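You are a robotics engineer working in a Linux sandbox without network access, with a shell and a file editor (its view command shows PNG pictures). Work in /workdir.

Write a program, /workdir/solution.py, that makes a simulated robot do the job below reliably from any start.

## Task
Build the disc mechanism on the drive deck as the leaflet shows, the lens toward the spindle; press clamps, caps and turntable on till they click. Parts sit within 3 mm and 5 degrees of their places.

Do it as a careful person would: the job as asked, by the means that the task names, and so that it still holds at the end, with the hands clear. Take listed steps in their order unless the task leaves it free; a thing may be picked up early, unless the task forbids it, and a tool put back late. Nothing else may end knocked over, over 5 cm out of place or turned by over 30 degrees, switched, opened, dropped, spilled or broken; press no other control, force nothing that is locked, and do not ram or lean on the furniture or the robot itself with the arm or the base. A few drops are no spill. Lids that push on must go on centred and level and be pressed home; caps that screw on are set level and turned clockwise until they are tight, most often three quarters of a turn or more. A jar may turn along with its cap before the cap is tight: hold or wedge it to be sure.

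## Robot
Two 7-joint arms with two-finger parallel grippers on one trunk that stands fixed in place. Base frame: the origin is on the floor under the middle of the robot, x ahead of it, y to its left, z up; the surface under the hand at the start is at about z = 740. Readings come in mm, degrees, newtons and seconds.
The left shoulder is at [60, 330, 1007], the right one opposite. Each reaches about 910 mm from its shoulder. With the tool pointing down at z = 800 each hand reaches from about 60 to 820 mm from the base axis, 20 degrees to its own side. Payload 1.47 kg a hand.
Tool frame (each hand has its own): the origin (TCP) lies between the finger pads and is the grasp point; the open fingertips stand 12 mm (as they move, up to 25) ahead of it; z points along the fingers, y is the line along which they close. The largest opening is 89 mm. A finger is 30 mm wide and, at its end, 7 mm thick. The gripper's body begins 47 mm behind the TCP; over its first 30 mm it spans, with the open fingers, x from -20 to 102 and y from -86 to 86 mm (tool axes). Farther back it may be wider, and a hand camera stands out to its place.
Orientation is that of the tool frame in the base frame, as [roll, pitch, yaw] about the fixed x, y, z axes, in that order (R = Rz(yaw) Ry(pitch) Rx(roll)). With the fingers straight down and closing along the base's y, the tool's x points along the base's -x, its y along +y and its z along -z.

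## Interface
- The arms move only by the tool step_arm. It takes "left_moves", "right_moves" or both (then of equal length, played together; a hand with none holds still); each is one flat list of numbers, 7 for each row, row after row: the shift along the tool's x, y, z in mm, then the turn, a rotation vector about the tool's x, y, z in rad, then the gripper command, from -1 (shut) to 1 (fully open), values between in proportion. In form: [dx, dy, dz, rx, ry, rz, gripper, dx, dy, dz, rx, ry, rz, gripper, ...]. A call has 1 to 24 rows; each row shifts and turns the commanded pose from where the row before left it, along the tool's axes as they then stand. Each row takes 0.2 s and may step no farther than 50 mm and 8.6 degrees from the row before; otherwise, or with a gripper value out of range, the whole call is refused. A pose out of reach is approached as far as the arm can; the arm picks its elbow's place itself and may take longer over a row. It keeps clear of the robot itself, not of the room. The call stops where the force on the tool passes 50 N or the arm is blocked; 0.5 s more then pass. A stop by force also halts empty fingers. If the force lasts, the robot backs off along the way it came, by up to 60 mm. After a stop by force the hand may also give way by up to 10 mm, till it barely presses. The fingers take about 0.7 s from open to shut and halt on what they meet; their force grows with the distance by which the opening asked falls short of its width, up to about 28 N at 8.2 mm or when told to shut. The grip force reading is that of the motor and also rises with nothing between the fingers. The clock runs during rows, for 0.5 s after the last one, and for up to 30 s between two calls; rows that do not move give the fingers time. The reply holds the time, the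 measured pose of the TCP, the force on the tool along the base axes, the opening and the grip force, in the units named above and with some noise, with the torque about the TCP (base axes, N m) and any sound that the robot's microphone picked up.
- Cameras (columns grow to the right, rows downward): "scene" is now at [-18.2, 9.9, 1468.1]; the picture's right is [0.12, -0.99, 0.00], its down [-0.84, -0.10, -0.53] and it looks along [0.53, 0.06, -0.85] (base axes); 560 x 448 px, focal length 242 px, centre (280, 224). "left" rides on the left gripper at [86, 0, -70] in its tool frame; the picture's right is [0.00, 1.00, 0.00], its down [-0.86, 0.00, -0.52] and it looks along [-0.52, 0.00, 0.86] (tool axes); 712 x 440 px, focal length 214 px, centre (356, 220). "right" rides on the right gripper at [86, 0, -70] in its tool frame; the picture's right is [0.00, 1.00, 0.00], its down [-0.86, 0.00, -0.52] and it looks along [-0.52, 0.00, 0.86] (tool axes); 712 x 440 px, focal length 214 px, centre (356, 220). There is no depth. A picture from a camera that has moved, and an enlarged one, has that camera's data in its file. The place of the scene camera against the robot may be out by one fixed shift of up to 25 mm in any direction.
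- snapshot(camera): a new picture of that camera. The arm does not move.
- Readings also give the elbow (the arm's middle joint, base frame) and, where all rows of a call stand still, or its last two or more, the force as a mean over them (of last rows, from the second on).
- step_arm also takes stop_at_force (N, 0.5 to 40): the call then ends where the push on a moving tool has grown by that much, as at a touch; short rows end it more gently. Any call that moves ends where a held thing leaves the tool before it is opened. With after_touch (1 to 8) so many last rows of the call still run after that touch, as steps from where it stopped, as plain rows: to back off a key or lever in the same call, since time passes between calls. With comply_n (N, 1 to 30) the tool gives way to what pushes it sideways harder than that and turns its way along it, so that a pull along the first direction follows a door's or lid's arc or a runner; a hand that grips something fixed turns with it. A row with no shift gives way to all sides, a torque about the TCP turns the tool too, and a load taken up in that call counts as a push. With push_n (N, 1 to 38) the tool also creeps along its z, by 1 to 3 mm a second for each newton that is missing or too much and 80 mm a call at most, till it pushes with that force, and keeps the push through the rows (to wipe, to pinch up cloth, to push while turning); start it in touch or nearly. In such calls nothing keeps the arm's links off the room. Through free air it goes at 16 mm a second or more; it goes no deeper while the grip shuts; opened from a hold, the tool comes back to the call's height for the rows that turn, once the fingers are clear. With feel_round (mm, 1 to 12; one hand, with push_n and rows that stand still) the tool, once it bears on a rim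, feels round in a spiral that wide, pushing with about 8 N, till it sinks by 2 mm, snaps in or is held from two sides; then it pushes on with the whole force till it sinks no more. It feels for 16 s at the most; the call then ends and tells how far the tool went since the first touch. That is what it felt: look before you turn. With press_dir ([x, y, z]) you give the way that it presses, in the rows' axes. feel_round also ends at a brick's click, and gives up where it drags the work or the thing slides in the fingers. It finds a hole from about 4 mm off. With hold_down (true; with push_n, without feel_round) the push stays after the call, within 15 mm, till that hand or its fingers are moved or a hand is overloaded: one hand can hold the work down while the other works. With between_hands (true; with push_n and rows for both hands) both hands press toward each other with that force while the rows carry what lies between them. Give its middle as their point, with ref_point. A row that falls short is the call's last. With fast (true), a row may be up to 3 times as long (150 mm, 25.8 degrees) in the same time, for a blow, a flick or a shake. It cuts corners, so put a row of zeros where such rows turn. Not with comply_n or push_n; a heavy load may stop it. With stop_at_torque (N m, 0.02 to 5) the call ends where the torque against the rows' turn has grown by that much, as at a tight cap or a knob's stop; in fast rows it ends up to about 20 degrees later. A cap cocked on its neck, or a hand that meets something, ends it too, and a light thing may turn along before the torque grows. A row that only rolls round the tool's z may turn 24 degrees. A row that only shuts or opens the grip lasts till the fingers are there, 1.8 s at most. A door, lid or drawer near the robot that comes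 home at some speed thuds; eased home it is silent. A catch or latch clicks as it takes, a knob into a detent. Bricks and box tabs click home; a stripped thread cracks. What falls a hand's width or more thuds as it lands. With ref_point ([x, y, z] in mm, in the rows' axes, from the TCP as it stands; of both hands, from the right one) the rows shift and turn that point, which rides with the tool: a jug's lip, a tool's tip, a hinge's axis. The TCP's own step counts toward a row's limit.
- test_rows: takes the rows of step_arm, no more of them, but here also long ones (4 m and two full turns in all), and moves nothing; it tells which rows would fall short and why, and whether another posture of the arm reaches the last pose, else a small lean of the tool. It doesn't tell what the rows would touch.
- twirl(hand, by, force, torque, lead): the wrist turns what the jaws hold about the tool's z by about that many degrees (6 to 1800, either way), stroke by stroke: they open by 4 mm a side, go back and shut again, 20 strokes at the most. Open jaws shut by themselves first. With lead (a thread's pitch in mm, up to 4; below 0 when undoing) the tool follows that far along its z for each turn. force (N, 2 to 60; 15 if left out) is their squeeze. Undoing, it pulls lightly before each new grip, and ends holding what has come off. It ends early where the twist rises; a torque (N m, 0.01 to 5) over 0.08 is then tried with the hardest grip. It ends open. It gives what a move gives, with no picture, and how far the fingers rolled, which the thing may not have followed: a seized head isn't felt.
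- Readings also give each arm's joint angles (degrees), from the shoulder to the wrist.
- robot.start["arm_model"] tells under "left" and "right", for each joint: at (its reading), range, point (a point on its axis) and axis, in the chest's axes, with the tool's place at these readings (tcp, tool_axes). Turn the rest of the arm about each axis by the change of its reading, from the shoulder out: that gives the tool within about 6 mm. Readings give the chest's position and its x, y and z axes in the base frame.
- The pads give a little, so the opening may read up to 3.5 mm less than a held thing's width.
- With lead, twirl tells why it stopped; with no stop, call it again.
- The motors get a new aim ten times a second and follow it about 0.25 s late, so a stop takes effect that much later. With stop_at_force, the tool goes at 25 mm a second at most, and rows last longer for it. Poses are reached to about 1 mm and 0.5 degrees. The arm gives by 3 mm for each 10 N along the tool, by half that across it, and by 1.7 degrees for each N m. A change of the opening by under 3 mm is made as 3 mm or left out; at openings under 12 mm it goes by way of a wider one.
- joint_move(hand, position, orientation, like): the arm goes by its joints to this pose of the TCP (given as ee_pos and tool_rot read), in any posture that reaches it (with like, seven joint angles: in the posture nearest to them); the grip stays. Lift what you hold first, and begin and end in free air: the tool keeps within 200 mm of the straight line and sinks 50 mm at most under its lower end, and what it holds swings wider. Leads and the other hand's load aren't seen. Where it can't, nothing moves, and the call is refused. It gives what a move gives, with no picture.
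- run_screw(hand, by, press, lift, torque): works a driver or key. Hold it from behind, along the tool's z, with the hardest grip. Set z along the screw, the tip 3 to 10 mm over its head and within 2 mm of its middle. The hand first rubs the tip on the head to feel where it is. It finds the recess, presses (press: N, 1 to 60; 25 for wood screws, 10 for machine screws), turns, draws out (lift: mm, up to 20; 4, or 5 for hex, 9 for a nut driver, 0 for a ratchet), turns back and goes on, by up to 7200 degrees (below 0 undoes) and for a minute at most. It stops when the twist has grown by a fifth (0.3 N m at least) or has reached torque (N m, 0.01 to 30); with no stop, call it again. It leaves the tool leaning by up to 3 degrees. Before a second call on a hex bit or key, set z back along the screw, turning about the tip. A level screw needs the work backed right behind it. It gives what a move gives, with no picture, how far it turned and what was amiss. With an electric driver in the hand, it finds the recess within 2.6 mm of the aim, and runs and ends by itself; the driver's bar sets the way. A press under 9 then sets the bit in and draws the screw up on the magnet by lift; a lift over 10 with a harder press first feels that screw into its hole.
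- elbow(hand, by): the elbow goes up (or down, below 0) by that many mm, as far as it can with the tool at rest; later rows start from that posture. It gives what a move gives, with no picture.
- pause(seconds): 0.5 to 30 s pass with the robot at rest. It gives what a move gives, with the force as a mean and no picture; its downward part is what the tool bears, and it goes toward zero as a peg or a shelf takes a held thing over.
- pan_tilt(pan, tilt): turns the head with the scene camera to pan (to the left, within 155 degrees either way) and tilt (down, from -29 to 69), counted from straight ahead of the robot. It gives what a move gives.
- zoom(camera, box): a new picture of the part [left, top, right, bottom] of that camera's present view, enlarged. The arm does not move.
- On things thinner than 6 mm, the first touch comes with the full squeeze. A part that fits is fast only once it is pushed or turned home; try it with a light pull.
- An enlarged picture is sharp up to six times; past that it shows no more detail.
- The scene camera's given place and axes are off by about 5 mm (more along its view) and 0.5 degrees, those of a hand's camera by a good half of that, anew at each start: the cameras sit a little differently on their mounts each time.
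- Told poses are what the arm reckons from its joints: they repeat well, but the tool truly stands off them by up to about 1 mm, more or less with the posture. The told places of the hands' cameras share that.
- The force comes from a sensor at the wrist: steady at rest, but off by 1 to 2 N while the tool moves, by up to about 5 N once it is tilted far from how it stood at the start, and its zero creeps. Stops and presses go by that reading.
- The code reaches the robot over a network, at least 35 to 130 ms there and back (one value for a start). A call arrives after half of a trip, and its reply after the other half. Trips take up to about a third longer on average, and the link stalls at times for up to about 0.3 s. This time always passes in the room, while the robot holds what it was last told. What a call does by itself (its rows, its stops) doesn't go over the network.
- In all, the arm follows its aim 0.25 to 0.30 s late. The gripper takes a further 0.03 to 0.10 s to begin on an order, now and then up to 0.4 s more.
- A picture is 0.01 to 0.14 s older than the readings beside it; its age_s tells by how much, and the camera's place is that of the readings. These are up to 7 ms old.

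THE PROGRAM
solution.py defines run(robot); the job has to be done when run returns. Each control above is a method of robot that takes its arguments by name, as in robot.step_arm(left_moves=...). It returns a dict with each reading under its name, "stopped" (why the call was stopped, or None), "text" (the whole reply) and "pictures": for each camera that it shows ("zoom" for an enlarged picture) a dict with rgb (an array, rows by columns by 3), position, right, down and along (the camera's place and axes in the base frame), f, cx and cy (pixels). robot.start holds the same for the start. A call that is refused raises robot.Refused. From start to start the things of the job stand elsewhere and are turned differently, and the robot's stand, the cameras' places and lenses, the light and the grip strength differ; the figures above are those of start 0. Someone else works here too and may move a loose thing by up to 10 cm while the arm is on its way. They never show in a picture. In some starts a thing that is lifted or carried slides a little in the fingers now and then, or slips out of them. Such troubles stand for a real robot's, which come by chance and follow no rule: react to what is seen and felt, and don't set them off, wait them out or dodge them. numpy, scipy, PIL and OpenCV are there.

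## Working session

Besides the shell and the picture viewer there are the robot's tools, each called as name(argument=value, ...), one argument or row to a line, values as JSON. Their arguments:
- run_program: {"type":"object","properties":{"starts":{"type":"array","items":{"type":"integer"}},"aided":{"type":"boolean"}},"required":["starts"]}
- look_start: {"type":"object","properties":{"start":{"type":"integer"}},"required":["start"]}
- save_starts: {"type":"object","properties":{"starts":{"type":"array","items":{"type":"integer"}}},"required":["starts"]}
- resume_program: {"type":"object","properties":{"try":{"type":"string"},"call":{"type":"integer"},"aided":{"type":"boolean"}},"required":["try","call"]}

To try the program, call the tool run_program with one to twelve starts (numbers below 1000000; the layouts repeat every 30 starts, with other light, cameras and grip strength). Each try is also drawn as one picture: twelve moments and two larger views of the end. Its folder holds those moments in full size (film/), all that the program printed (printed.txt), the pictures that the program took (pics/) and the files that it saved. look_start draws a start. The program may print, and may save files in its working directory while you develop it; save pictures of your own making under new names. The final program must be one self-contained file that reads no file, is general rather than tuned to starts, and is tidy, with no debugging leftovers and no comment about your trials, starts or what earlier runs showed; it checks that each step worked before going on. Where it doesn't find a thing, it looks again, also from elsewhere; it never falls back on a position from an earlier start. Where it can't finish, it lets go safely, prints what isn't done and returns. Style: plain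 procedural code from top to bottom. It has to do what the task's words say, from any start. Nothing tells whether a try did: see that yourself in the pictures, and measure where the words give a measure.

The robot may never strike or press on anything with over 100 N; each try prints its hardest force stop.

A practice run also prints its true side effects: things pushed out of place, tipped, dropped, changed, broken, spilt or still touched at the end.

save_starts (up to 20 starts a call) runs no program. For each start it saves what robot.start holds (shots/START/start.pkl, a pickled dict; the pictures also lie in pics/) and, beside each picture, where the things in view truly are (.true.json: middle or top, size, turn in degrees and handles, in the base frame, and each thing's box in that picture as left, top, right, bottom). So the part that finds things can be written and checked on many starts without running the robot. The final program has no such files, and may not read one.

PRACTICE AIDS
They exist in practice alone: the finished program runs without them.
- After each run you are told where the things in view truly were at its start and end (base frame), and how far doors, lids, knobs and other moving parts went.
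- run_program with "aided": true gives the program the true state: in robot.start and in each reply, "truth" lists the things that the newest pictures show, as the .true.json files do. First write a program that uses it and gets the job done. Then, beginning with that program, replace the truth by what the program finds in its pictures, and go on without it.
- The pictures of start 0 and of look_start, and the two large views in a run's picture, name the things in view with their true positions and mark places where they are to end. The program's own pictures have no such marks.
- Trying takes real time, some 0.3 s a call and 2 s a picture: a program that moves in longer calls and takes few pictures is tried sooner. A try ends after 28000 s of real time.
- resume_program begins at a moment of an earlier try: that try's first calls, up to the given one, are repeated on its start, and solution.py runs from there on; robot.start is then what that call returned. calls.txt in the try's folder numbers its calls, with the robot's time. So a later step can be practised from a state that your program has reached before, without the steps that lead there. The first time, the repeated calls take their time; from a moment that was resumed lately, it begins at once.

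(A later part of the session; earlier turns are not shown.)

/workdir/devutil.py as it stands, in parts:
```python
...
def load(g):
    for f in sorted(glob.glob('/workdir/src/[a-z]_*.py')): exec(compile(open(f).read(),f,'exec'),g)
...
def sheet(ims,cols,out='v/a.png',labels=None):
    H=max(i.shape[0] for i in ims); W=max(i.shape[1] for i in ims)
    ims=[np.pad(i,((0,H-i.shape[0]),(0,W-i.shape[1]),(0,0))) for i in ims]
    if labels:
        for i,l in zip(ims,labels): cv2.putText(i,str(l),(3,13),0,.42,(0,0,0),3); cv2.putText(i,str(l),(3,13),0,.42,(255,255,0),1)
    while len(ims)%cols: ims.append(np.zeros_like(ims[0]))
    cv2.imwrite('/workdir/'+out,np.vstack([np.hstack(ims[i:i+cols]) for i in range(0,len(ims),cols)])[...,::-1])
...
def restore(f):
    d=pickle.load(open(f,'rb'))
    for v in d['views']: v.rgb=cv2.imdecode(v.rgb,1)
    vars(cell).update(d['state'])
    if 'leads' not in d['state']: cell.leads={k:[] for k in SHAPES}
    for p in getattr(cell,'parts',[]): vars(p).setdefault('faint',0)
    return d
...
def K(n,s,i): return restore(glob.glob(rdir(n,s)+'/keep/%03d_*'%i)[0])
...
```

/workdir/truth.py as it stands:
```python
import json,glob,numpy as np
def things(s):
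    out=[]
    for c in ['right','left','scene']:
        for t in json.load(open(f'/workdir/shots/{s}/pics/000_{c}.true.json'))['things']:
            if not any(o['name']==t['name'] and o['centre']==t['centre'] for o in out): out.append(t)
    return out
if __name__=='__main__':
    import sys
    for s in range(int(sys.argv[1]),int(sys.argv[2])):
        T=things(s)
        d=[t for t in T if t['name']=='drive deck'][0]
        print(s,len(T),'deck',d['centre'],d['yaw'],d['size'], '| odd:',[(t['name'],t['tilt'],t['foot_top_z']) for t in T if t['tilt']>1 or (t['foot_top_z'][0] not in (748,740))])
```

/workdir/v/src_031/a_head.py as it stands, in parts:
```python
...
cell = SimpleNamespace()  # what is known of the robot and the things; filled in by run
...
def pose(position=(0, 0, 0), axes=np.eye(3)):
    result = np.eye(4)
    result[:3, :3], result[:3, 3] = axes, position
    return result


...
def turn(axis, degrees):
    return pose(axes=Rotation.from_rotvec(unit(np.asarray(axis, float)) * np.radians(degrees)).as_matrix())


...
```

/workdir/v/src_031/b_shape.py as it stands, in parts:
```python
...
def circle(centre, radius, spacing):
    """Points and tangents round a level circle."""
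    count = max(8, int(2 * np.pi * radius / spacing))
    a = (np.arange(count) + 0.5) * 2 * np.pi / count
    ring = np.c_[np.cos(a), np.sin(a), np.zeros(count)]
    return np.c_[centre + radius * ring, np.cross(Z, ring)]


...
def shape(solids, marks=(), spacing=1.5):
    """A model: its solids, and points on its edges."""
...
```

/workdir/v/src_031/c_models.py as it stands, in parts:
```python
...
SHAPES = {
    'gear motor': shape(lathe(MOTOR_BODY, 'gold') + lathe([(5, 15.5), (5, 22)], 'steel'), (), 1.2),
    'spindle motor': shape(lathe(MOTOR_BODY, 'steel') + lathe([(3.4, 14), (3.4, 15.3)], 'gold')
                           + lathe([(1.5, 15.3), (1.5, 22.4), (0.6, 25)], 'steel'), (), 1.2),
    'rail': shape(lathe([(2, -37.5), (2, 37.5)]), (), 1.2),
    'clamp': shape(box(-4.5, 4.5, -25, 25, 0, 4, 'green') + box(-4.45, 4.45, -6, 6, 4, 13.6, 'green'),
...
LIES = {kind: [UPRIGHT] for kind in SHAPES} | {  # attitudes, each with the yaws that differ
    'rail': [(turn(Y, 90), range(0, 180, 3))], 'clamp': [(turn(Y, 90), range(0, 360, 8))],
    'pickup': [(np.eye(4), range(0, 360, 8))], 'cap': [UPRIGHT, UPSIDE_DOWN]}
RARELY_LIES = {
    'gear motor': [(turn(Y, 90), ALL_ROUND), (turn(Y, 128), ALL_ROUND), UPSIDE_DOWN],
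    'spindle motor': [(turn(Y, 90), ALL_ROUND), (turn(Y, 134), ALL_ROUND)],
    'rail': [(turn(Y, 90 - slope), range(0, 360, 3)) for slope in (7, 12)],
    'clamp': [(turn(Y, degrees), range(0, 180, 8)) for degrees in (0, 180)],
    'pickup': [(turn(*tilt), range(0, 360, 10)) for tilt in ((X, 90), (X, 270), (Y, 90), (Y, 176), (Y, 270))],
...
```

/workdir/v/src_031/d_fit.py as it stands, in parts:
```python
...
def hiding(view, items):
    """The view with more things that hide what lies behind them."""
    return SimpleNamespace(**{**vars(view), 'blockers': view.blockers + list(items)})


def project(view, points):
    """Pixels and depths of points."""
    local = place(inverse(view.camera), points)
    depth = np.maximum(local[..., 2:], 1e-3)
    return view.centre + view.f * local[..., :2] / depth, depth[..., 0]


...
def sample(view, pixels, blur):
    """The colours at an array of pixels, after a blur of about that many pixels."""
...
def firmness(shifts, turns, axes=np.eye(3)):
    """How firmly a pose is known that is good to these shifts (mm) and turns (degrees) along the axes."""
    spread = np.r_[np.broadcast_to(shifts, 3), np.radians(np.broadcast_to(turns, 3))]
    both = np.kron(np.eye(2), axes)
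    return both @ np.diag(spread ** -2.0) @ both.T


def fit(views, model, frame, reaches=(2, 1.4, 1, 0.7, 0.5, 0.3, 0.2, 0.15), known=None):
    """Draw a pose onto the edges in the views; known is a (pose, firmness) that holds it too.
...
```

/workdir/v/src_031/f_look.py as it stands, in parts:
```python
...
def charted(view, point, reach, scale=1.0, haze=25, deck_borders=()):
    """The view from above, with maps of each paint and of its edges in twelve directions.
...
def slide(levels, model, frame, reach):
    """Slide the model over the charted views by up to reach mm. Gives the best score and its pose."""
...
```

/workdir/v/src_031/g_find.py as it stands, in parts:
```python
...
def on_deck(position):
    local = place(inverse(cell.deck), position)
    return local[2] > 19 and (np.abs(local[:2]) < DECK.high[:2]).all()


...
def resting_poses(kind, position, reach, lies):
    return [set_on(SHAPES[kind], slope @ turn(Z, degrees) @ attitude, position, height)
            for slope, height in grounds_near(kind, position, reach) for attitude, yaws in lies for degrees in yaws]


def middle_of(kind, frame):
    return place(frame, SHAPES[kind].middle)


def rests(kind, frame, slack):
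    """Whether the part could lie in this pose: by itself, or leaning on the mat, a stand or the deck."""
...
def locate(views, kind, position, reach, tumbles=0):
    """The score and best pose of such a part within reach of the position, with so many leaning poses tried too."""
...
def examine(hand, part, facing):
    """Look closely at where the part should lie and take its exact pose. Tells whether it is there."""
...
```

View /workdir/v/a.png

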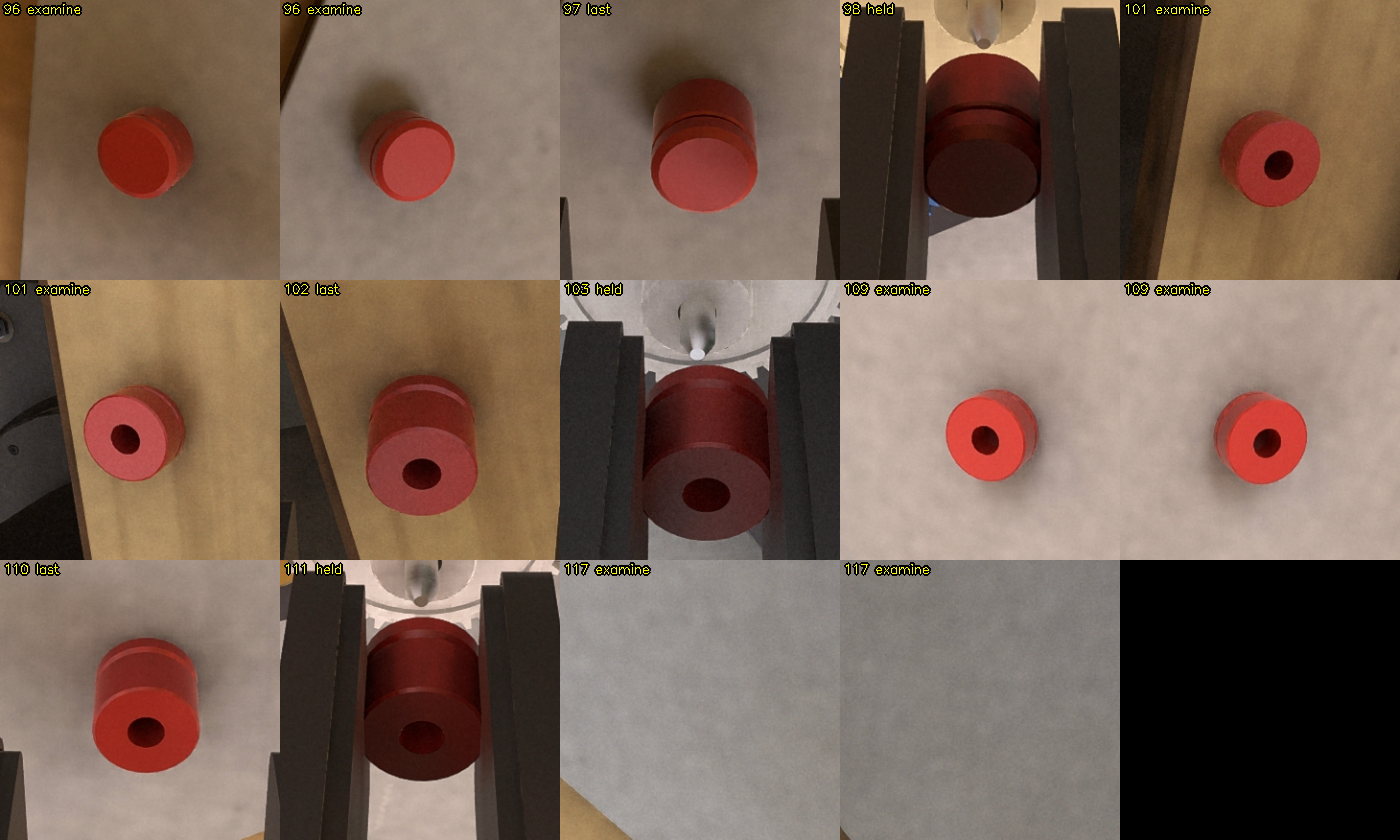

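```bash
cd /workdir && cat src/h_plan.py
```

```text
# ---------------------------------------------------------------- choosing grips

def finger_room(tool, gaps, but):
    """The room that the fingers have at these openings, at the pose and on the way in to it."""
    points = np.vstack([finger_points(gap) for gap in gaps])
    points = place(tool, np.vstack([points, *[finger_points(max(gaps))[::2] - back * Z for back in (14, 30)]]))
    return room_for(points, things(but), 6), over_ground(points)


def strain(hand, tool, but):
    """How awkward the pose is for the arm; inf where it has no room or cannot reach."""
    if not within_reach(hand, tool, but) or not within_reach(hand, raised(tool @ shift(z=-25), 30), but):
        return np.inf
    joints = posture(hand, tool)
    return abs(joints[6]) / 150 + abs(joints[4]) / 40 + max(0, 55 - joints[3]) / 8


def over_origin(height, width, aside, pitch):
    """The tool over the origin, moved aside and pitched about its lower corner, which is at this height."""
    corner = -15 * np.sign(pitch)
    return shift(aside, 0, height) @ DOWN @ shift(x=corner) @ turn(Y, pitch) @ shift(-corner, 0, -tip_ahead(width))


def upright_grips(kind):
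    """The grips from above, each with the tool's pose in the part's frame; pitched ones reach nearer and farther."""
    upright, step = (turn(Y, -90), 3) if kind == 'rail' else (np.eye(4), 5)
    grips = []
    for rank, (width, height, yaws) in enumerate(HOLDS[kind]):
        ways = [(aside, 0) for aside in (np.arange(2.5, 44, 2.5) if width == RAIL_WIDTH else (4, 7.5, 11.5))]
        if rank == 0 and kind != 'rail':
            ways += [(8, -10), (10, -20)]
        ways = [(0, 0)] + [(side * aside, side * pitch) for aside, pitch in ways for side in (-1, 1)]
        grips += [SimpleNamespace(tool=upright @ turn(Z, degrees) @ over_origin(height, width, aside, pitch),
                                  width=width, cost=abs(aside) / 3 + abs(pitch) / 5 + step * rank)
                  for degrees in yaws for aside, pitch in ways]
    return grips


def crossings(kind, frame):
    """Where fingers can close across a part that lies anyhow: direction, width and height along its axis."""
    if kind == 'rail':
        found = [(frame[:3, 2], RAIL_LENGTH, 0)]
    elif kind == 'clamp':
        found = [(frame[:3, 1], 50, 2), (frame[:3, 1], 12, 9), (frame[:3, 2], 14, 7), (frame[:3, 0], 9, 5)]
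    elif kind == 'pickup':
        found = [(frame[:3, 0], 28, 9), (frame[:3, 1], 52, 10)]
    else:
        widest, hold = max(SHAPES[kind].cones, key=lambda cone: cone[2] + cone[4]), HOLDS[kind][0]
        places = [(2 * widest[2], (widest[3] + widest[5]) / 2)]
        if hold[0] < 2 * widest[2]:
            places.append((hold[0], hold[1] + 5))
        on_end = abs(frame[2, 2]) > 0.99
        across = frame[:3, 0] if on_end else unit(np.cross(frame[:3, 2], Z))
        found = [(turn(frame[:3, 2], degrees)[:3, :3] @ across, *spot)
                 for degrees in (range(0, 180, 30) if on_end else (0, -20, 20)) for spot in places]
        if kind in ('cap', 'gear motor'):
            found.append((frame[:3, 2], round(SHAPES[kind].high[2]), SHAPES[kind].middle[2]))
    return [(side * across, width, height)
            for across, width, height in found for side in (-1, 1) if abs(across[2]) < 0.5]


def deepest(tool, width, obstacles, margin):
    """How far, up to 7 mm, the fingers can go on from this pose and stay this much over the ground."""
    fingers, depth = np.vstack([finger_points(width)[::3], finger_points(width + 5)]), 7
    while depth > 0:
        points = place(tool @ shift(z=depth), fingers)
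        lack = -over_ground(points - margin * Z)
        lack = lack if lack > 0 else 1 - room_for(place(tool @ shift(z=depth), finger_points(width + 5)), obstacles, 2)
        if lack <= 0:
            break
        depth -= max(lack, 0.3)
    return depth


def righting_grips(part, frame):
    """Grips across a part that leans or lies on its side or head, such that tilting the tool stands it up."""
    kind, grips = part.kind, []
    obstacles = [(SHAPES[kind], frame)] + things(part)
    for across, width, height in crossings(kind, frame):
        forward = unit(np.cross(across, -Z))
        above = pose(place(frame, height * Z), np.column_stack([forward, across, np.cross(forward, across)]))
        for pitch, aside in [(0, 13.5), (0, -13.5), (15, 11.5), *product((0, -15, -30), (11.5, 8, 0, -8, -11.5))]:
            tool = above @ turn(Y, pitch) @ shift(aside, 0, -tip_ahead(width))
            depth = deepest(tool, width, obstacles, 0.3 if kind == 'rail' else 1.2)
            if depth > (1 if kind == 'rail' else 2):
                grip = SimpleNamespace(tool=inverse(frame) @ tool @ shift(z=depth), width=width)
                grip.cost = (setting_down(kind, inverse(grip.tool), width)[0] + 4 / depth
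                             + (abs(aside) / 8 if kind != 'clamp' else 20 / width) + 4 * (abs(aside) > 12))
                grips.append(grip)
    return grips


def setting_down(kind, held, width):
    """How to set down a part that is held in this pose, as nearly upright as the hand can tilt without dropping it.

    Gives the cost of the tilt and drop that are left, and the tool's pose over a spot at the origin.
    """
    points, found = place(held, SHAPES[kind].points), []
    for pitch in range(-30, 61, 5):
        tool = DOWN @ turn(Y, pitch)
        up = tool[2, :3]
        lowest_finger, lowest_part = (finger_points(width) @ up).min(), (points @ up).min()
        tilt = abs(angle(held[:3, 2], up) - 90 * (kind == 'rail'))
        found.append((tilt / 5 + 1.5 * max(0, lowest_part - lowest_finger) + abs(pitch) / 200,
                      shift(*-middle_of(kind, tool @ held)[:2], -min(lowest_finger, lowest_part)) @ tool))
    return min(found, key=lambda entry: entry[0])


def seat_poses(kind, seat):
    """All the poses in which the part is home, in the deck's frame."""
    yaws = {'pickup': [0], 'rail': [0, 180], 'clamp': [0, 180]}.get(kind, ALL_ROUND)
    return [pose(seat[:3, 3]) @ turn(Z, degrees) @ pose(axes=seat[:3, :3]) for degrees in yaws]


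def release_pose(home, width):
    """Where the part is let go: fingers on a rail's ends have to stay over the stops of its grooves."""
    return raised(home, 4.2 if width == RAIL_LENGTH else 0)


def release_gap(width):
    return max(width + 5, LEAST_GAP)


def drop_gap(width):
    return min(width + 12, FULL_GAP)


def best_seating(hand, part, seat, grip):
    """The cost of setting the part in with this grip, and the part's pose on the deck for that."""
    found = []
    for home in seat_poses(part.kind, seat):
        key = (hand, *(home @ grip.tool)[:3].round(2).ravel())
        if key not in cell.seatings:
            tool = cell.deck @ release_pose(home, grip.width) @ grip.tool
            room = finger_room(tool, (grip.width, release_gap(grip.width)), part)[0]
            ease = room + 5 * (grip.width == RAIL_LENGTH)
            cell.seatings[key] = 6 / ease + strain(hand, tool, part) if room > 0.4 else np.inf
        found.append((cell.seatings[key], home))
    return min(found, key=lambda entry: entry[0])


def best_taking(hand, part, tool, width):
    """The cost of taking the part with the tool in this pose, and the opening to come down with."""
    found = []
    for spare in (12, 8, 5):
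        opening = min(max(width + spare, LEAST_GAP), FULL_GAP)
        room, height = finger_room(tool, (width, opening), part)
        if room > 0.8 and height > {RAIL_WIDTH: -0.9, RAIL_LENGTH: -0.2}.get(width, 0.3):
            found.append((8 / room + (16 / spare if width > 4 else spare / 4), opening))
    if not found:
        return np.inf, None
    return min(found)[0] + strain(hand, tool, part), min(found)[1]


def past_trouble(part, hand, tool):
    """The cost that earlier failures lay on this hand, and on grips that are turned or as deep as this one."""
    return sum(1.5 + 3 * (angle(tool[:3, 1], failed[:3, 1]) < 25) + 1.2 * (abs(tool[2, 3] - failed[2, 3]) < 1.2)
               for by, failed in part.failed if by == hand)


def choose_grip(part, frame, seat):
    """The best way to take the part from this pose: straight to its seat, or else to set it down better first."""
    upright = [grip for grip in upright_grips(part.kind) if (frame @ grip.tool)[2, 2] < -0.75]
    best = SimpleNamespace(cost=np.inf)
    for direct in (True, False) if seat is not None else (False,):
        detour = 0 if direct else 12
        grips = upright + ([] if direct or best.cost < detour else righting_grips(part, frame))
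        for grip, hand in product(sorted(grips, key=lambda grip: grip.cost), HANDS):
            tool = frame @ grip.tool
            cost = detour + grip.cost + cell.arms[hand].parked + past_trouble(part, hand, tool)
            if cost + 3.5 > best.cost or np.linalg.norm(from_shoulder(hand, tool[:3, 3])[:2]) > 820:
                continue
            seating, home = best_seating(hand, part, seat, grip) if direct else (1, None)
            if cost + seating + 2.5 >= best.cost:
                continue
            taking, opening = best_taking(hand, part, tool, grip.width)
            if cost + seating + taking < best.cost:
                best = SimpleNamespace(cost=cost + seating + taking, hand=hand, tool=grip.tool, width=grip.width,
                                       opening=opening, home=home)
    return best if best.cost < np.inf else None


def free_spots(hand, part, held, width):
    """Tool poses, with their strain, that set the part down on free places of the mat, near and roomy ones first."""
    over_spot, tried = setting_down(part.kind, held, width)[1], []
    spots = place(cell.mat, np.mgrid[-130:131:10, -350:351:10, 0:1].reshape(3, -1).T)
    room = np.min([distances(model, place(inverse(frame), spots + 5 * Z)) for model, frame in things(part)], axis=0)
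    for index in np.argsort(np.linalg.norm(spots - part.frame[:3, 3], axis=1) - 10 * np.minimum(room, 60)):
        spot = spots[index]
        if room[index] > SHAPES[part.kind].radius + 6 and all(np.linalg.norm(spot - before) > 35 for before in tried):
            tried.append(spot)
            tools = [pose(spot) @ turn(Z, degrees) @ over_spot for degrees in ALL_ROUND]
            rated = [(strain(hand, tool, part), tool) for tool in tools
                     if finger_room(tool, (width, drop_gap(width)), part)[0] > 4]
            rated = sorted((entry for entry in rated if entry[0] < np.inf), key=lambda entry: entry[0])
            while rated:
                yield rated[0]
                rated = [entry for entry in rated if angle(entry[1][:3, 1], rated[0][1][:3, 1]) > 80]


def best_spots(hand, part, held, width, seat):
    """Poses of the tool that set the part down such that it is well taken again, the best first."""
    found, onward = [], {}
    for cost, tool in free_spots(hand, part, held, width):
        frame = landed(part.kind, tool @ held)
        key = tuple(frame[:3, 0 if part.kind in ('clamp', 'pickup') else 2:].round(1).ravel())
        if key not in onward:
            onward[key] = choose_grip(part, frame, seat)
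        if onward[key]:
            found.append((cost + onward[key].cost, tool))
        if len(found) > 2 and min(entry[0] for entry in found) < 12 + len(onward):
            break
    return [tool for _, tool in sorted(found, key=lambda entry: entry[0])]


def landed(kind, frame):
    """Where a part that is let go in this pose should come to lie."""
    axis = frame[:3, 2]
    resting = aligning(axis, axis * (Z if abs(axis[2]) > 0.7 else 1 - Z)) @ frame
    return set_on(SHAPES[kind], unrolled(kind, resting), middle_of(kind, frame), MAT_Z)
```

```bash
cd /workdir && cat src/d_fit.py
```

```text
# ---------------------------------------------------------------- fitting models to pictures

FROM_AFAR, FROM_NEAR = (10, 8, 6, 4, 3, 2, 2), (1.4, 1, 0.7, 0.5, 0.3)  # how far each round of a fit seeks its edges


def make_view(picture, mount=np.eye(4), blockers=()):
    """A picture with its camera's pose, and the (model, pose) pairs that may hide things in it."""
    axes = Rotation.from_matrix(np.column_stack([picture[k] for k in ('right', 'down', 'along')])).as_matrix()
    return SimpleNamespace(camera=pose(picture['position'], axes) @ mount, f=picture['f'],
                           centre=np.array([picture['cx'], picture['cy']]) - 0.5,
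                           rgb=picture['rgb'], blurred={}, blockers=list(blockers))


def hiding(view, items):
    """The view with more things that hide what lies behind them."""
    return SimpleNamespace(**{**vars(view), 'blockers': view.blockers + list(items)})


def project(view, points):
    """Pixels and depths of points."""
    local = place(inverse(view.camera), points)
    depth = np.maximum(local[..., 2:], 1e-3)
    return view.centre + view.f * local[..., :2] / depth, depth[..., 0]


def in_sight(view, points, margin=3):
    pixels, depth = project(view, points)
    size = np.array(view.rgb.shape[1::-1])
    seen = (depth > 10) & (pixels > margin).all(1) & (pixels < size - 1 - margin).all(1)
    for model, frame in view.blockers:
        back = inverse(frame)
        eye = place(back, view.camera[:3, 3])
        seen[seen] = cast(model, eye, place(back, points[seen]) - eye).min(1) > 1
    return seen


def sample(view, pixels, blur):
    """The colours at an array of pixels, after a blur of about that many pixels."""
    level = int(np.clip(round(2 * np.log2(max(blur, 0.1))), -1, 6))
    if level not in view.blurred:
        view.blurred[level] = cv2.GaussianBlur(view.rgb.astype(np.float32), (0, 0), 2 ** (level / 2))
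    grid = pixels.reshape(len(pixels), -1, 2).astype(np.float32)
    colours = cv2.remap(view.blurred[level], grid, None, cv2.INTER_LINEAR, borderMode=cv2.BORDER_REPLICATE)
    return colours.reshape(*pixels.shape[:-1], 3)


def edges_in_view(view, model, frame):
    """The model's edge points and tangents that the view shows, in the model's frame."""
    edges = visible_edges(model, place(inverse(frame), view.camera[:3, 3]))
    points = place(frame, edges[:, :3])
    end_on = np.abs((unit(points - view.camera[:3, 3]) * (edges[:, 3:] @ frame[:3, :3].T)).sum(1)) > 0.96
    return edges[in_sight(view, points) & ~end_on]


def match_edges(view, edges, frame, reach):
    """For each edge point the best edge of the picture within about reach mm of it.

    Gives the points, the directions in which they were searched, how far off the picture's edges
    lie that way (mm), and how well each is matched (0 to 1).
    """
    points = place(frame, edges[:, :3])
    pixels, depth = project(view, points)
    along = unit(project(view, points + 0.1 * edges[:, 3:] @ frame[:3, :3].T)[0] - pixels)
    across = along[:, ::-1] * [-1, 1]
    rays = (pixels - view.centre) / view.f
    normals = np.c_[across, -(across * rays).sum(1)] @ view.camera[:3, :3].T
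    scale = view.f / np.median(depth)
    step = max(0.6, reach * scale / 5)
    steps = np.arange(-12, 13) * step
    sideways = np.linspace(-1, 1, 5) * max(1.5, 0.6 * scale, 1.5 * step)
    grid = (pixels[:, None, None] + steps[:, None, None] * across[:, None, None]
            + sideways[:, None] * along[:, None, None])
    profile = sample(view, grid, 0.8 * step).mean(2)
    change = np.linalg.norm(profile[:, 2:] - profile[:, :-2], axis=2)
    before, here, after = change[:, :-2], change[:, 1:-1], change[:, 2:]
    peak = (here >= before) & (here > after)
    fine = np.where(peak, 0.5 * (before - after) / np.minimum(before - 2 * here + after, -1e-6), 0)
    distance = (steps[2:-2] + fine * step) * (depth / view.f)[:, None]
    contrast = here / (profile[:, 2:-2].mean(2) + 25) * max(1, 1.5 / step)
    nearness = np.exp(-0.5 * (distance / max(reach, 0.7 / scale)) ** 2)
    quality = peak * contrast ** 2 / (contrast ** 2 + 0.07 ** 2) * nearness
    best = (quality * contrast ** 0.25).argmax(1)[:, None]
    return (points, normals, np.take_along_axis(distance, best, 1)[:, 0], np.take_along_axis(quality, best, 1)[:, 0])


def firmness(shifts, turns, axes=np.eye(3)):
    """How firmly a pose is known that is good to these shifts (mm) and turns (degrees) along the axes."""
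    spread = np.r_[np.broadcast_to(shifts, 3), np.radians(np.broadcast_to(turns, 3))]
    both = np.kron(np.eye(2), axes)
    return both @ np.diag(spread ** -2.0) @ both.T


def fit(views, model, frame, reaches=(2, 1.4, 1, 0.7, 0.5, 0.3, 0.2, 0.15), known=None):
    """Draw a pose onto the edges in the views; known is a (pose, firmness) that holds it too.

    Gives the pose, and the share of the model's edges that the views bear out.
    """
    support = 0.0
    for reach in reaches:
        normal, right, qualities = firmness(4 * reach, 20 * reach), np.zeros(6), []
        for view in views:
            edges = edges_in_view(view, model, frame)
            if len(edges) < 4:
                continue
            points, normals, distance, quality = match_edges(view, edges, frame, reach)
            rows = np.c_[normals, np.cross(points - frame[:3, 3], normals)]
            weights = quality / (0.25 + reach) ** 2
            normal += rows.T @ (rows * weights[:, None])
            right += rows.T @ (weights * distance)
            qualities.append(quality)
        if not qualities:
            return frame, 0.0
        if known:
            normal += known[1]
            right += known[1] @ offset(known[0], frame)
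        frame = nudged(frame, np.linalg.solve(normal, right))
        support = np.concatenate(qualities).mean()
    return frame, support


def rail_ends(view, frame):
    """The ends of the bright streak that a rail near this pose makes over the dark deck, and how plain they are."""
    steps, sideways = np.arange(-62, 62, 0.25), np.arange(-32, 33) * 0.25
    across = unit(np.cross(frame[:3, 2], frame[:3, 3] - view.camera[:3, 3]))
    grid = place(frame, np.outer(steps, Z))[:, None] + np.outer(sideways, across)
    light = np.log(ndimage.uniform_filter1d(sample(view, project(view, grid)[0], 0.7).max(2), 13, axis=1) + 40)
    streak = light - np.maximum(np.roll(light, 14, 1), np.roll(light, -14, 1))
    rows = np.arange(len(steps))
    lines = [np.round(np.interp(steps, (-38, 38), ends)).astype(int) for ends in product(range(16, 49), repeat=2)]
    columns = max(lines, key=lambda columns: streak[rows, columns][np.abs(steps) < 36].sum())
    rise = 7.5 * ndimage.gaussian_filter1d(light[rows, columns], 3, order=1)
    ends, plain = [], []
    for side in (-1, 1):
        best = (-side * rise * np.exp(-0.5 * ((steps - side * 38.5) / 14) ** 2)).argmax()
        end = grid[best, columns[best]]
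        slant = np.radians(angle(end - view.camera[:3, 3], side * frame[:3, 2]))
        ends.append(end - side * 1.8 * max(1 / np.tan(slant), 0) * frame[:3, 2])
        plain.append(-side * rise[best])
    return np.array(ends), min(plain)


def rail_lies(view, frame):
    """Whether the view shows a rail in just this pose."""
    ends, plain = rail_ends(view, frame)
    off = place(inverse(frame), ends) - RAIL_ENDS
    note('rail', plain, np.linalg.norm(off[:, :2], axis=1), off[:, 2].mean(), off[1, 2] - off[0, 2])
    aside, along = np.linalg.norm(off[:, :2], axis=1), off[:, 2]
    return plain > 0.3 and aside.max() < 1.7 and abs(along.mean()) < 2 and np.ptp(along) < 1.4
```

```bash
cd /workdir && export OMP_NUM_THREADS=1 OPENBLAS_NUM_THREADS=1 && cat > q2.py <<'E'
from devutil import *
def hole(views,frame):
    top=middle_of('cap',frame)+6*frame[:3,2]*np.sign(frame[2,2])
    r=[]
    for v in views:
        b=[np.median(sample(v,project(v,top+circle(np.zeros(3),rad,1)[:,:3]@frame[:3,:3].T)[0],1)[:,0]) for rad in (1,3.8)]
        r.append(b[0]/b[1])
    return r
for d_ in sorted(glob.glob('runs/0[123]*')):
    n=int(d_[5:8])
    if n<19: continue
    for f in sorted(glob.glob(d_+'/keep/*examine.pkl')):
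        try: d=pickle.load(open(f,'rb'))
        except Exception as e: continue
        if d['kind']!='cap' or not d['views']: continue
        d=restore(f); views=d['views']; m=SHAPES['cap']
        try: score,rough=locate(views,'cap',d['position'],16)
        except Exception as e: print(f,e); continue
        fr,s=fit(views,m,rough,known=(rough,firmness(2,5)))
        fl=fr@pose(m.middle)@turn(X,180)@pose(-m.middle)
        fr2,s2=fit(views,m,fl,known=(fl,firmness(2,5)))
        print(d_[5:],f[-15:-12],'sc %.1f z %.2f s %.2f flipped %.2f'%(score,fr[2,2],s,s2),np.round(hole(views,fr),2),flush=True)
E
timeout 560 python3 q2.py > v/q2.txt; wc -l v/q2.txt; awk '($8-$10<0.12 || $6<0.9)' v/q2.txt
```

```text
140 v/q2.txt
019_start11 099 sc 7.9 z 1.00 s 0.51 flipped 0.52 [1.01 1.  ]
019_start3 107 sc 5.7 z 1.00 s 0.39 flipped 0.44 [1. 1.]
019_start4 096 sc 8.2 z 1.00 s 0.61 flipped 0.52 [1. 1.]
019_start5 129 sc 7.8 z 1.00 s 0.63 flipped 0.52 [1. 1.]
019_start5 134 sc 8.1 z 1.00 s 0.74 flipped 0.67 [1.   1.01]
019_start6 110 sc 8.1 z 1.00 s 0.77 flipped 0.69 [1. 1.]
019_start7 102 sc 8.1 z 1.00 s 0.58 flipped 0.48 [1. 1.]
019_start7 107 sc 8.1 z 1.00 s 0.63 flipped 0.52 [1. 1.]
019_start8 099 sc 7.9 z 1.00 s 0.60 flipped 0.49 [1. 1.]
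019_start8 104 sc 5.7 z -1.00 s 0.75 flipped 0.53 [0.25 0.26]
019_start8 106 sc 5.5 z 1.00 s 0.29 flipped 0.29 [1.02 1.08]
019_start8 108 sc 7.7 z 1.00 s 0.56 flipped 0.47 [1. 1.]
019_start9 108 sc 7.9 z 1.00 s 0.62 flipped 0.51 [1. 1.]
019_start9 113 sc 8.1 z 1.00 s 0.52 flipped 0.53 [0.99 1.  ]
020_start12 102 sc 6.4 z 1.00 s 0.43 flipped 0.50 [1. 1.]
020_start13 135 sc 8.3 z 1.00 s 0.72 flipped 0.61 [1. 1.]
020_start14 117 sc 8.2 z 1.00 s 0.76 flipped 0.68 [1. 1.]
020_start16 095 sc 8.2 z 1.00 s 0.58 flipped 0.46 [1. 1.]
020_start17 116 sc 7.9 z 1.00 s 0.58 flipped 0.46 [1. 1.]
020_start17 121 sc 7.8 z 1.00 s 0.65 flipped 0.55 [1.01 1.  ]
020_start19 102 sc 8.3 z 1.00 s 0.62 flipped 0.51 [1.01 1.01]
020_start40 125 sc 7.7 z 1.00 s 0.74 flipped 0.63 [1. 1.]
024_start13 094 sc 8.0 z 1.00 s 0.73 flipped 0.65 [1. 1.]
024_start14 102 sc 8.4 z 1.00 s 0.75 flipped 0.67 [1.01 1.  ]
024_start14 107 sc 7.8 z 1.00 s 0.58 flipped 0.47 [1. 1.]
024_start17 097 sc 7.9 z 1.00 s 0.54 flipped 0.49 [1. 1.]
024_start17 102 sc 7.7 z 1.00 s 0.74 flipped 0.64 [1.01 1.  ]
024_start18 092 sc 7.9 z 1.00 s 0.61 flipped 0.51 [0.99 1.01]
024_start18 097 sc 7.8 z 1.00 s 0.48 flipped 0.56 [1. 1.]
024_start31 102 sc 7.7 z 1.00 s 0.55 flipped 0.47 [1.   1.01]
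024_start32 094 sc 8.1 z 1.00 s 0.61 flipped 0.53 [1.01 1.  ]
024_start33 102 sc 7.9 z 1.00 s 0.78 flipped 0.67 [0.99 1.  ]
024_start33 121 sc 7.0 z 1.00 s 0.75 flipped 0.64 [1. 1.]
024_start39 094 sc 7.8 z 1.00 s 0.68 flipped 0.57 [0.99 1.  ]
024_start39 099 sc 5.4 z 1.00 s 0.54 flipped 0.44 [1.01 1.  ]
025_start34 097 sc 7.9 z 1.00 s 0.47 flipped 0.51 [1. 1.]
025_start34 102 sc 7.2 z 1.00 s 0.50 flipped 0.50 [1. 1.]
025_start36 090 sc 7.9 z 1.00 s 0.50 flipped 0.49 [1. 1.]
025_start36 095 sc 6.4 z 1.00 s 0.41 flipped 0.50 [1.   0.99]
025_start37 090 sc 7.2 z 1.00 s 0.53 flipped 0.55 [1. 1.]
025_start38 095 sc 5.7 z -1.00 s 0.40 flipped 0.33 [0.24 0.28]
025_start38 097 sc -3.7 z 1.00 s 0.20 flipped 0.21 [1.03 1.07]
025_start38 099 sc 6.2 z -1.00 s 0.44 flipped 0.34 [0.24 0.27]
025_start38 101 sc 6.1 z 1.00 s 0.33 flipped 0.35 [1.04 1.07]
025_start41 090 sc 8.1 z 1.00 s 0.45 flipped 0.47 [1.01 1.  ]
025_start41 095 sc 6.0 z 1.00 s 0.51 flipped 0.42 [1. 1.]
025_start42 093 sc 8.0 z 1.00 s 0.46 flipped 0.47 [1. 1.]
025_start42 098 sc 5.9 z 1.00 s 0.43 flipped 0.52 [1. 1.]
025_start46 097 sc 7.8 z 1.00 s 0.53 flipped 0.56 [1.   1.01]
025_start49 093 sc 8.2 z 1.00 s 0.48 flipped 0.42 [1.   1.01]
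025_start49 098 sc 5.2 z 1.00 s 0.50 flipped 0.41 [1. 1.]
025_start63 099 sc 7.4 z 1.00 s 0.61 flipped 0.51 [1. 1.]
026_start43 094 sc 7.9 z 1.00 s 0.56 flipped 0.47 [1. 1.]
026_start45 106 sc 7.2 z 1.00 s 0.77 flipped 0.66 [0.99 1.  ]
026_start61 099 sc 8.5 z 1.00 s 0.54 flipped 0.46 [1. 1.]
026_start61 104 sc 8.1 z 1.00 s 0.52 flipped 0.46 [1. 1.]
026_start62 096 sc 8.2 z 1.00 s 0.67 flipped 0.61 [1. 1.]
026_start64 098 sc 7.8 z 1.00 s 0.37 flipped 0.44 [1. 1.]
026_start64 105 sc 3.3 z 1.00 s 0.54 flipped 0.45 [1. 1.]
026_start65 115 sc -3.8 z -1.00 s 0.04 flipped 0.03 [1.01 0.99]
026_start65 117 sc 5.2 z 1.00 s 0.33 flipped 0.36 [1.11 1.03]
026_start65 118 sc 5.8 z 0.99 s 0.37 flipped 0.36 [1.06 1.08]
026_start65 119 sc 5.9 z 0.99 s 0.38 flipped 0.35 [1.09 1.05]
026_start65 120 sc 5.7 z 0.99 s 0.35 flipped 0.37 [1.05 1.09]
026_start65 122 sc 7.7 z -1.00 s 0.56 flipped 0.47 [0.27 0.27]
026_start65 124 sc 6.5 z 0.00 s 0.57 flipped 0.42 [1.01 1.01]
026_start65 126 sc 8.1 z 1.00 s 0.41 flipped 0.50 [1.01 1.  ]
031_start47 156 sc 7.8 z 1.00 s 0.67 flipped 0.56 [1. 1.]
031_start66 090 sc 8.1 z 1.00 s 0.74 flipped 0.65 [1. 1.]
031_start67 090 sc 8.4 z 1.00 s 0.64 flipped 0.55 [1. 1.]
031_start68 096 sc 3.4 z 1.00 s 0.68 flipped 0.58 [1. 1.]
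031_start68 101 sc 5.6 z 1.00 s 0.47 flipped 0.56 [0.26 0.38]
031_start68 109 sc 7.6 z 1.00 s 0.49 flipped 0.64 [0.34 0.29]
031_start68 117 sc -2.9 z 1.00 s 0.09 flipped 0.09 [1.   0.98]
031_start70 096 sc 7.9 z 1.00 s 0.67 flipped 0.56 [1. 1.]
031_start71 095 sc 6.4 z 1.00 s 0.50 flipped 0.51 [1.01 1.  ]
031_start72 100 sc 6.1 z 1.00 s 0.44 flipped 0.38 [1. 1.]
031_start73 106 sc 7.8 z 1.00 s 0.66 flipped 0.58 [1.   0.99]
031_start74 089 sc 8.1 z 1.00 s 0.63 flipped 0.54 [1. 1.]
031_start76 100 sc 7.6 z 1.00 s 0.41 flipped 0.51 [1. 1.]
```

```bash
cd /workdir && export OMP_NUM_THREADS=1 OPENBLAS_NUM_THREADS=1 && cat > q1.py <<'E'
from devutil import *
ims=[];labs=[]
for n,s,i in ((19,8,106),(25,38,97),(25,38,101),(26,65,117),(26,65,120),(26,65,124),(19,3,107),(26,64,98),(25,36,95),(31,76,100)):
    d=K(n,s,i)
    for v in d['views']:
        im=v.rgb; h,w=im.shape[:2]; c=min(h,w)//3
        ims.append(cv2.resize(im[h//2-c:h//2+c,w//2-c:w//2+c],(240,240))); labs.append('%d %d %d'%(n,s,i))
sheet(ims,6,labels=labs)
E
python3 q1.py; grep -h "examine cap" runs/019_start8/log.txt runs/025_start38/log.txt runs/026_start65/log.txt | cut -c1-150
```

```text
1048/c657/k99 examine cap 7.91 0.60 0.89 pose([538.91 412.74 748.39] z[-0.00 0.00 1.00] h0.0) [0.06 0.32 0.39 | -0.04 -0.15 0.00] 0
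1112/c701/k104 examine cap 5.65 0.75 0.73 pose([246.44 234.96 752.24] z[0.01 -0.00 -1.00] h-0.0) [0.26 0.40 0.29 | -0.08 -0.36 -0.00] 0
1155/c728/k106 examine cap 5.49 0.27 0.88 pose([298.17 72.63 745.96] z[-0.07 -0.02 1.00] h-0.0) [0.36 -0.83 -2.04 | 1.12 -3.76 -0.00] 0
1157/c728/k106 examine cap 6.86 0.65 0.95 pose([295.29 68.49 753.86] z[0.50 0.86 0.06] h-17.1) [-0.51 0.20 0.49 | -4.12 2.46 -1.19] 1200
1195/c752/k108 examine cap 7.66 0.56 0.95 pose([297.74 70.86 747.94] z[0.00 -0.00 1.00] h-0.0) [0.17 -0.37 -0.06 | 0.13 0.10 -0.00] 0
1099/c562/k90 examine cap 7.89 0.67 0.93 pose([538.72 412.63 748.02] z[0.00 0.00 1.00] h-0.0) [-0.33 -0.12 0.02 | -0.21 0.17 0.00] 0
1223/c621/k95 examine cap 5.72 0.39 0.73 pose([246.37 235.13 751.80] z[0.01 -0.02 -1.00] h0.0) [0.36 0.09 -0.15 | -1.02 -0.66 -0.00] 0
1224/c621/k95 examine cap 5.72 0.39 0.73 pose([246.37 235.13 751.80] z[0.01 -0.02 -1.00] h0.0) [0.36 0.09 -0.15 | -1.02 -0.66 -0.00] 1200
1245/c633/k97 examine cap -3.65 0.19 0.02 pose([259.23 251.13 740.75] z[-0.00 0.06 1.00] h0.0) [-0.45 1.07 0.75 | -3.16 -0.16 -0.00] 0
1247/c633/k97 examine cap 1.71 0.40 0.70 pose([256.50 264.40 741.53] z[0.02 -0.05 1.00] h-5.0) [0.22 0.47 -0.63 | 4.82 0.74 -0.06] 1200
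1276/c644/k99 examine cap 6.15 0.44 0.75 pose([257.11 264.10 751.77] z[0.03 -0.02 -1.00] h0.0) [0.20 0.53 -0.18 | -1.28 -1.63 -0.00] 0
1349/c678/k101 examine cap 6.13 0.32 0.89 pose([383.17 357.98 748.14] z[0.03 -0.08 1.00] h0.1) [-0.32 0.67 0.14 | 4.34 1.97 -0.01] 0
1351/c678/k101 examine cap 7.10 0.65 0.95 pose([380.42 352.46 754.34] z[0.53 0.84 -0.03] h157.6) [0.22 0.07 -0.35 | 4.67 -2.90 1.18] 1200
1389/c702/k103 examine cap 8.10 0.71 0.94 pose([406.82 377.21 748.17] z[0.01 0.01 1.00] h-0.0) [0.10 0.12 0.17 | -0.36 0.44 -0.00] 0
1519/c751/k108 examine cap 8.05 0.65 0.93 pose([606.62 120.88 747.74] z[0.00 -0.00 1.00] h-0.0) [0.11 0.40 -0.26 | 0.06 0.17 -0.00] 0
1634/c808/k113 examine cap 7.73 0.67 0.92 pose([584.97 281.84 747.92] z[0.01 0.00 1.00] h-0.0) [0.27 0.33 -0.08 | -0.27 0.46 0.00] 0
1672/c826/k115 examine cap -3.78 0.03 0.00 pose([672.69 112.87 759.83] z[-0.03 -0.02 -1.00] h-0.0) [-0.52 -0.25 -0.12 | -1.00 1.76 -0.01] 0
1674/c826/k115 examine cap 0.00 0.03 0.01 pose([660.93 131.99 752.14] z[0.98 -0.03 0.20] h-67.3) [0.27 -0.45 0.04 | 0.09 -0.36 -0.48] 1200
1714/c839/k117 examine cap 5.12 0.29 0.82 pose([690.12 41.94 747.48] z[0.02 -0.03 1.00] h0.0) [0.00 0.45 -0.52 | 2.00 1.19 0.00] 0
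1716/c839/k117 examine cap 6.57 0.63 0.91 pose([696.32 42.19 755.08] z[-0.99 -0.11 -0.01] h-83.0) [0.32 0.07 0.44 | -0.76 6.72 0.41] 1200
1747/c852/k118 examine cap 5.76 0.28 0.89 pose([690.35 42.86 748.01] z[0.11 -0.07 0.99] h0.2) [-0.88 0.51 0.01 | 4.07 6.26 0.02] 0
1749/c852/k118 examine cap 6.67 0.60 0.90 pose([696.20 42.58 754.70] z[-1.00 -0.08 -0.01] h-84.6) [-0.15 -0.00 0.42 | -0.19 2.12 2.47] 1200
1755/c858/k119 examine cap 5.89 0.35 0.90 pose([690.20 42.89 748.74] z[0.04 -0.10 0.99] h0.1) [-0.05 0.80 0.74 | 5.91 2.18 0.01] 0
1757/c858/k119 examine cap 6.69 0.60 0.92 pose([696.10 42.75 754.17] z[-1.00 -0.09 -0.01] h91.1) [-0.07 -0.06 0.57 | -0.06 0.80 -1.97] 1200
1763/c864/k120 examine cap 5.68 0.35 0.89 pose([690.22 43.23 748.72] z[0.05 -0.13 0.99] h0.2) [-0.77 1.00 0.72 | 7.60 2.69 -0.02] 0
1765/c864/k120 examine cap 6.68 0.34 0.89 pose([686.24 40.96 758.40] z[0.82 0.19 -0.54] h-89.3) [0.19 -0.06 -0.12 | -0.39 0.71 -0.34] 1200
1822/c892/k122 examine cap 7.70 0.57 0.87 pose([597.01 110.78 759.81] z[0.02 -0.02 -1.00] h0.0) [-0.36 -0.14 -0.14 | -0.98 -0.92 0.00] 0
1891/c923/k124 examine cap 6.51 0.57 0.92 pose([517.94 138.22 753.88] z[0.69 0.73 0.00] h128.0) [-0.16 -0.09 -0.60 | 0.01 0.01 1.76] 0
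1935/c951/k126 examine cap 8.06 0.41 0.93 pose([518.48 132.66 747.96] z[-0.01 0.01 1.00] h0.0) [0.00 0.11 -0.04 | -0.35 -0.60 0.00] 0
```

View /workdir/v/a.png

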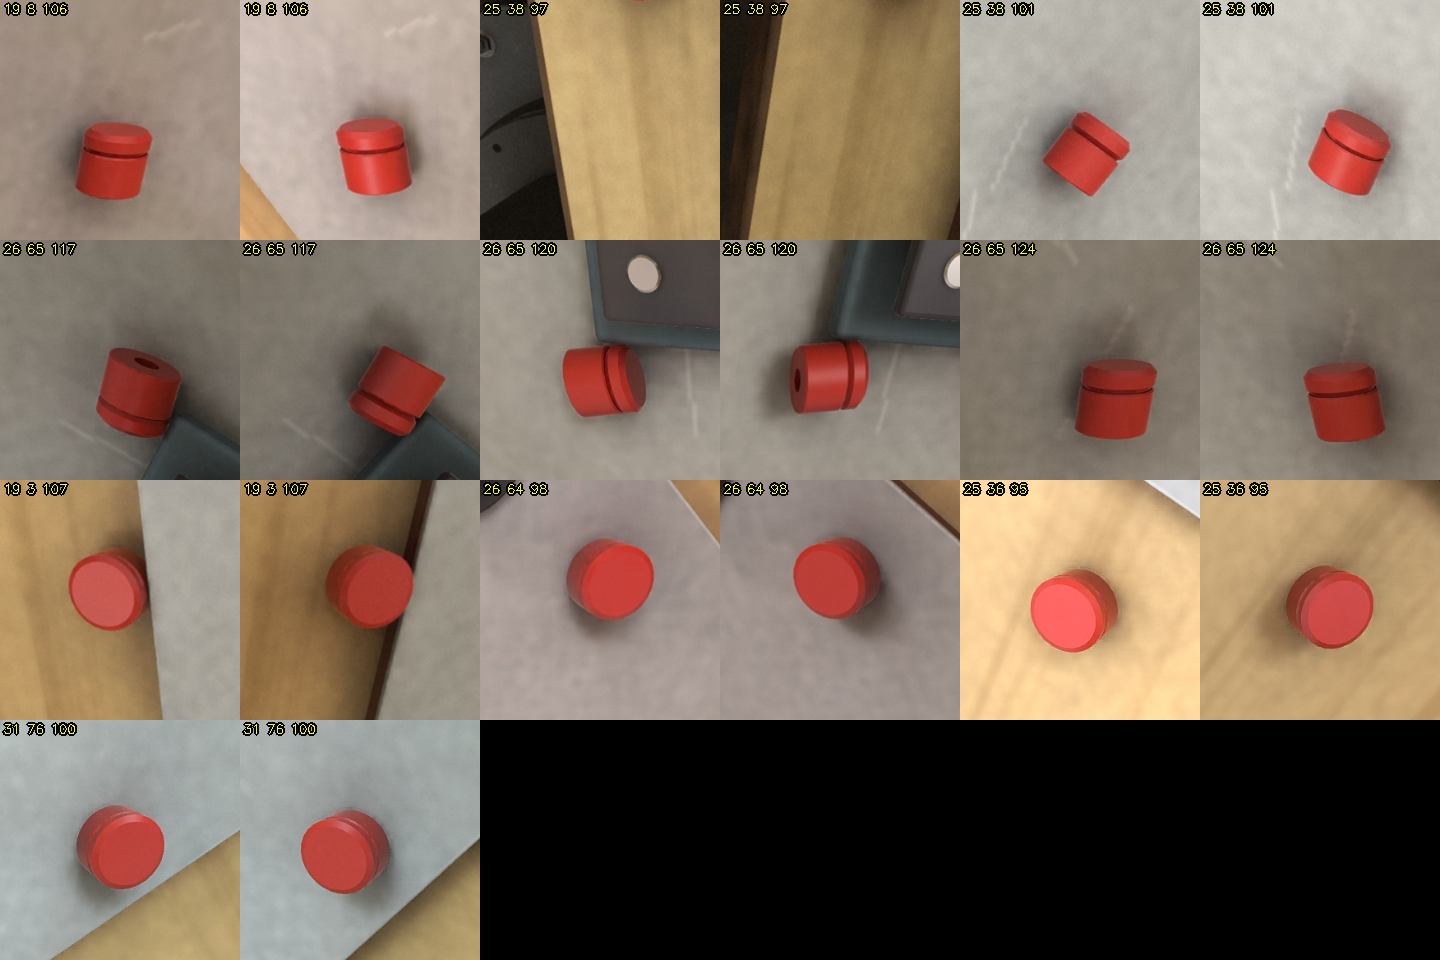

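```bash
cd /workdir && export OMP_NUM_THREADS=1 OPENBLAS_NUM_THREADS=1 && cat > q3.py <<'E'
from devutil import *
half=int(sys.argv[1]); out=[]
for j,d_ in enumerate(sorted(glob.glob('runs/0[123]*'))):
    n=int(d_[5:8])
    if n<19 or j%2!=half: continue
    for f in sorted(glob.glob(d_+'/keep/*examine.pkl')):
        try: d=pickle.load(open(f,'rb'))
        except Exception as e: continue
        kind=d['kind']
        if kind=='rail' or not d['views'] or (n<24 and kind!='cap'): continue
        d=restore(f); views=d['views']; model=SHAPES[kind]; position=d['position']; reach=16
        if on_deck(position): continue
        twins = [(SHAPES[part.kind], part.frame) for part in cell.parts if part.frame is not None and (part.kind == kind and part.seat is not None)]
        levels = [charted(hiding(view, twins), position, 2 * model.radius + reach + 5, 1.2, 25, []) for view in views]
        res=[]
        for ai,lie in enumerate(LIES[kind]+RARELY_LIES[kind]):
            slid=[slide(levels, model, frame, reach) for frame in resting_poses(kind, position, reach, [lie])]
            slid.sort(key=lambda e:-e[0])
            sc,fr=max(((s-2*(not rests(kind,f_,2.5)),f_) for s,f_ in slid[:20]),key=lambda e:e[0])
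            res.append([ai,sc,fr,None])
        best=max(r[1] for r in res)
        for r in res:
            if r[1]>best-2.2: r[3]=fit(views,model,r[2],known=(r[2],firmness(2,5)))[1]
        print(d_[5:],f[-15:-12],kind.replace(' ','_'),' '.join('%d:%.1f/%.2f'%(r[0],r[1],r[3]) for r in res if r[3] is not None),flush=True)
E
(python3 q3.py 0 > v/q3a.txt 2>&1 &) ; timeout 570 python3 q3.py 1 > v/q3b.txt 2>&1; wc -l v/q3?.txt; tail -n2 v/q3?.txt
```

```text
  355 v/q3a.txt
  370 v/q3b.txt
  725 total
==> v/q3a.txt <==
031_start73 052 clamp 1:6.4/0.60 2:4.5/0.50
031_start73 057 clamp 0:7.4/0.65

==> v/q3b.txt <==
031_start76 105 cap 0:7.8/0.68 1:7.2/0.56
031_start76 110 turntable 0:10.6/0.57
```

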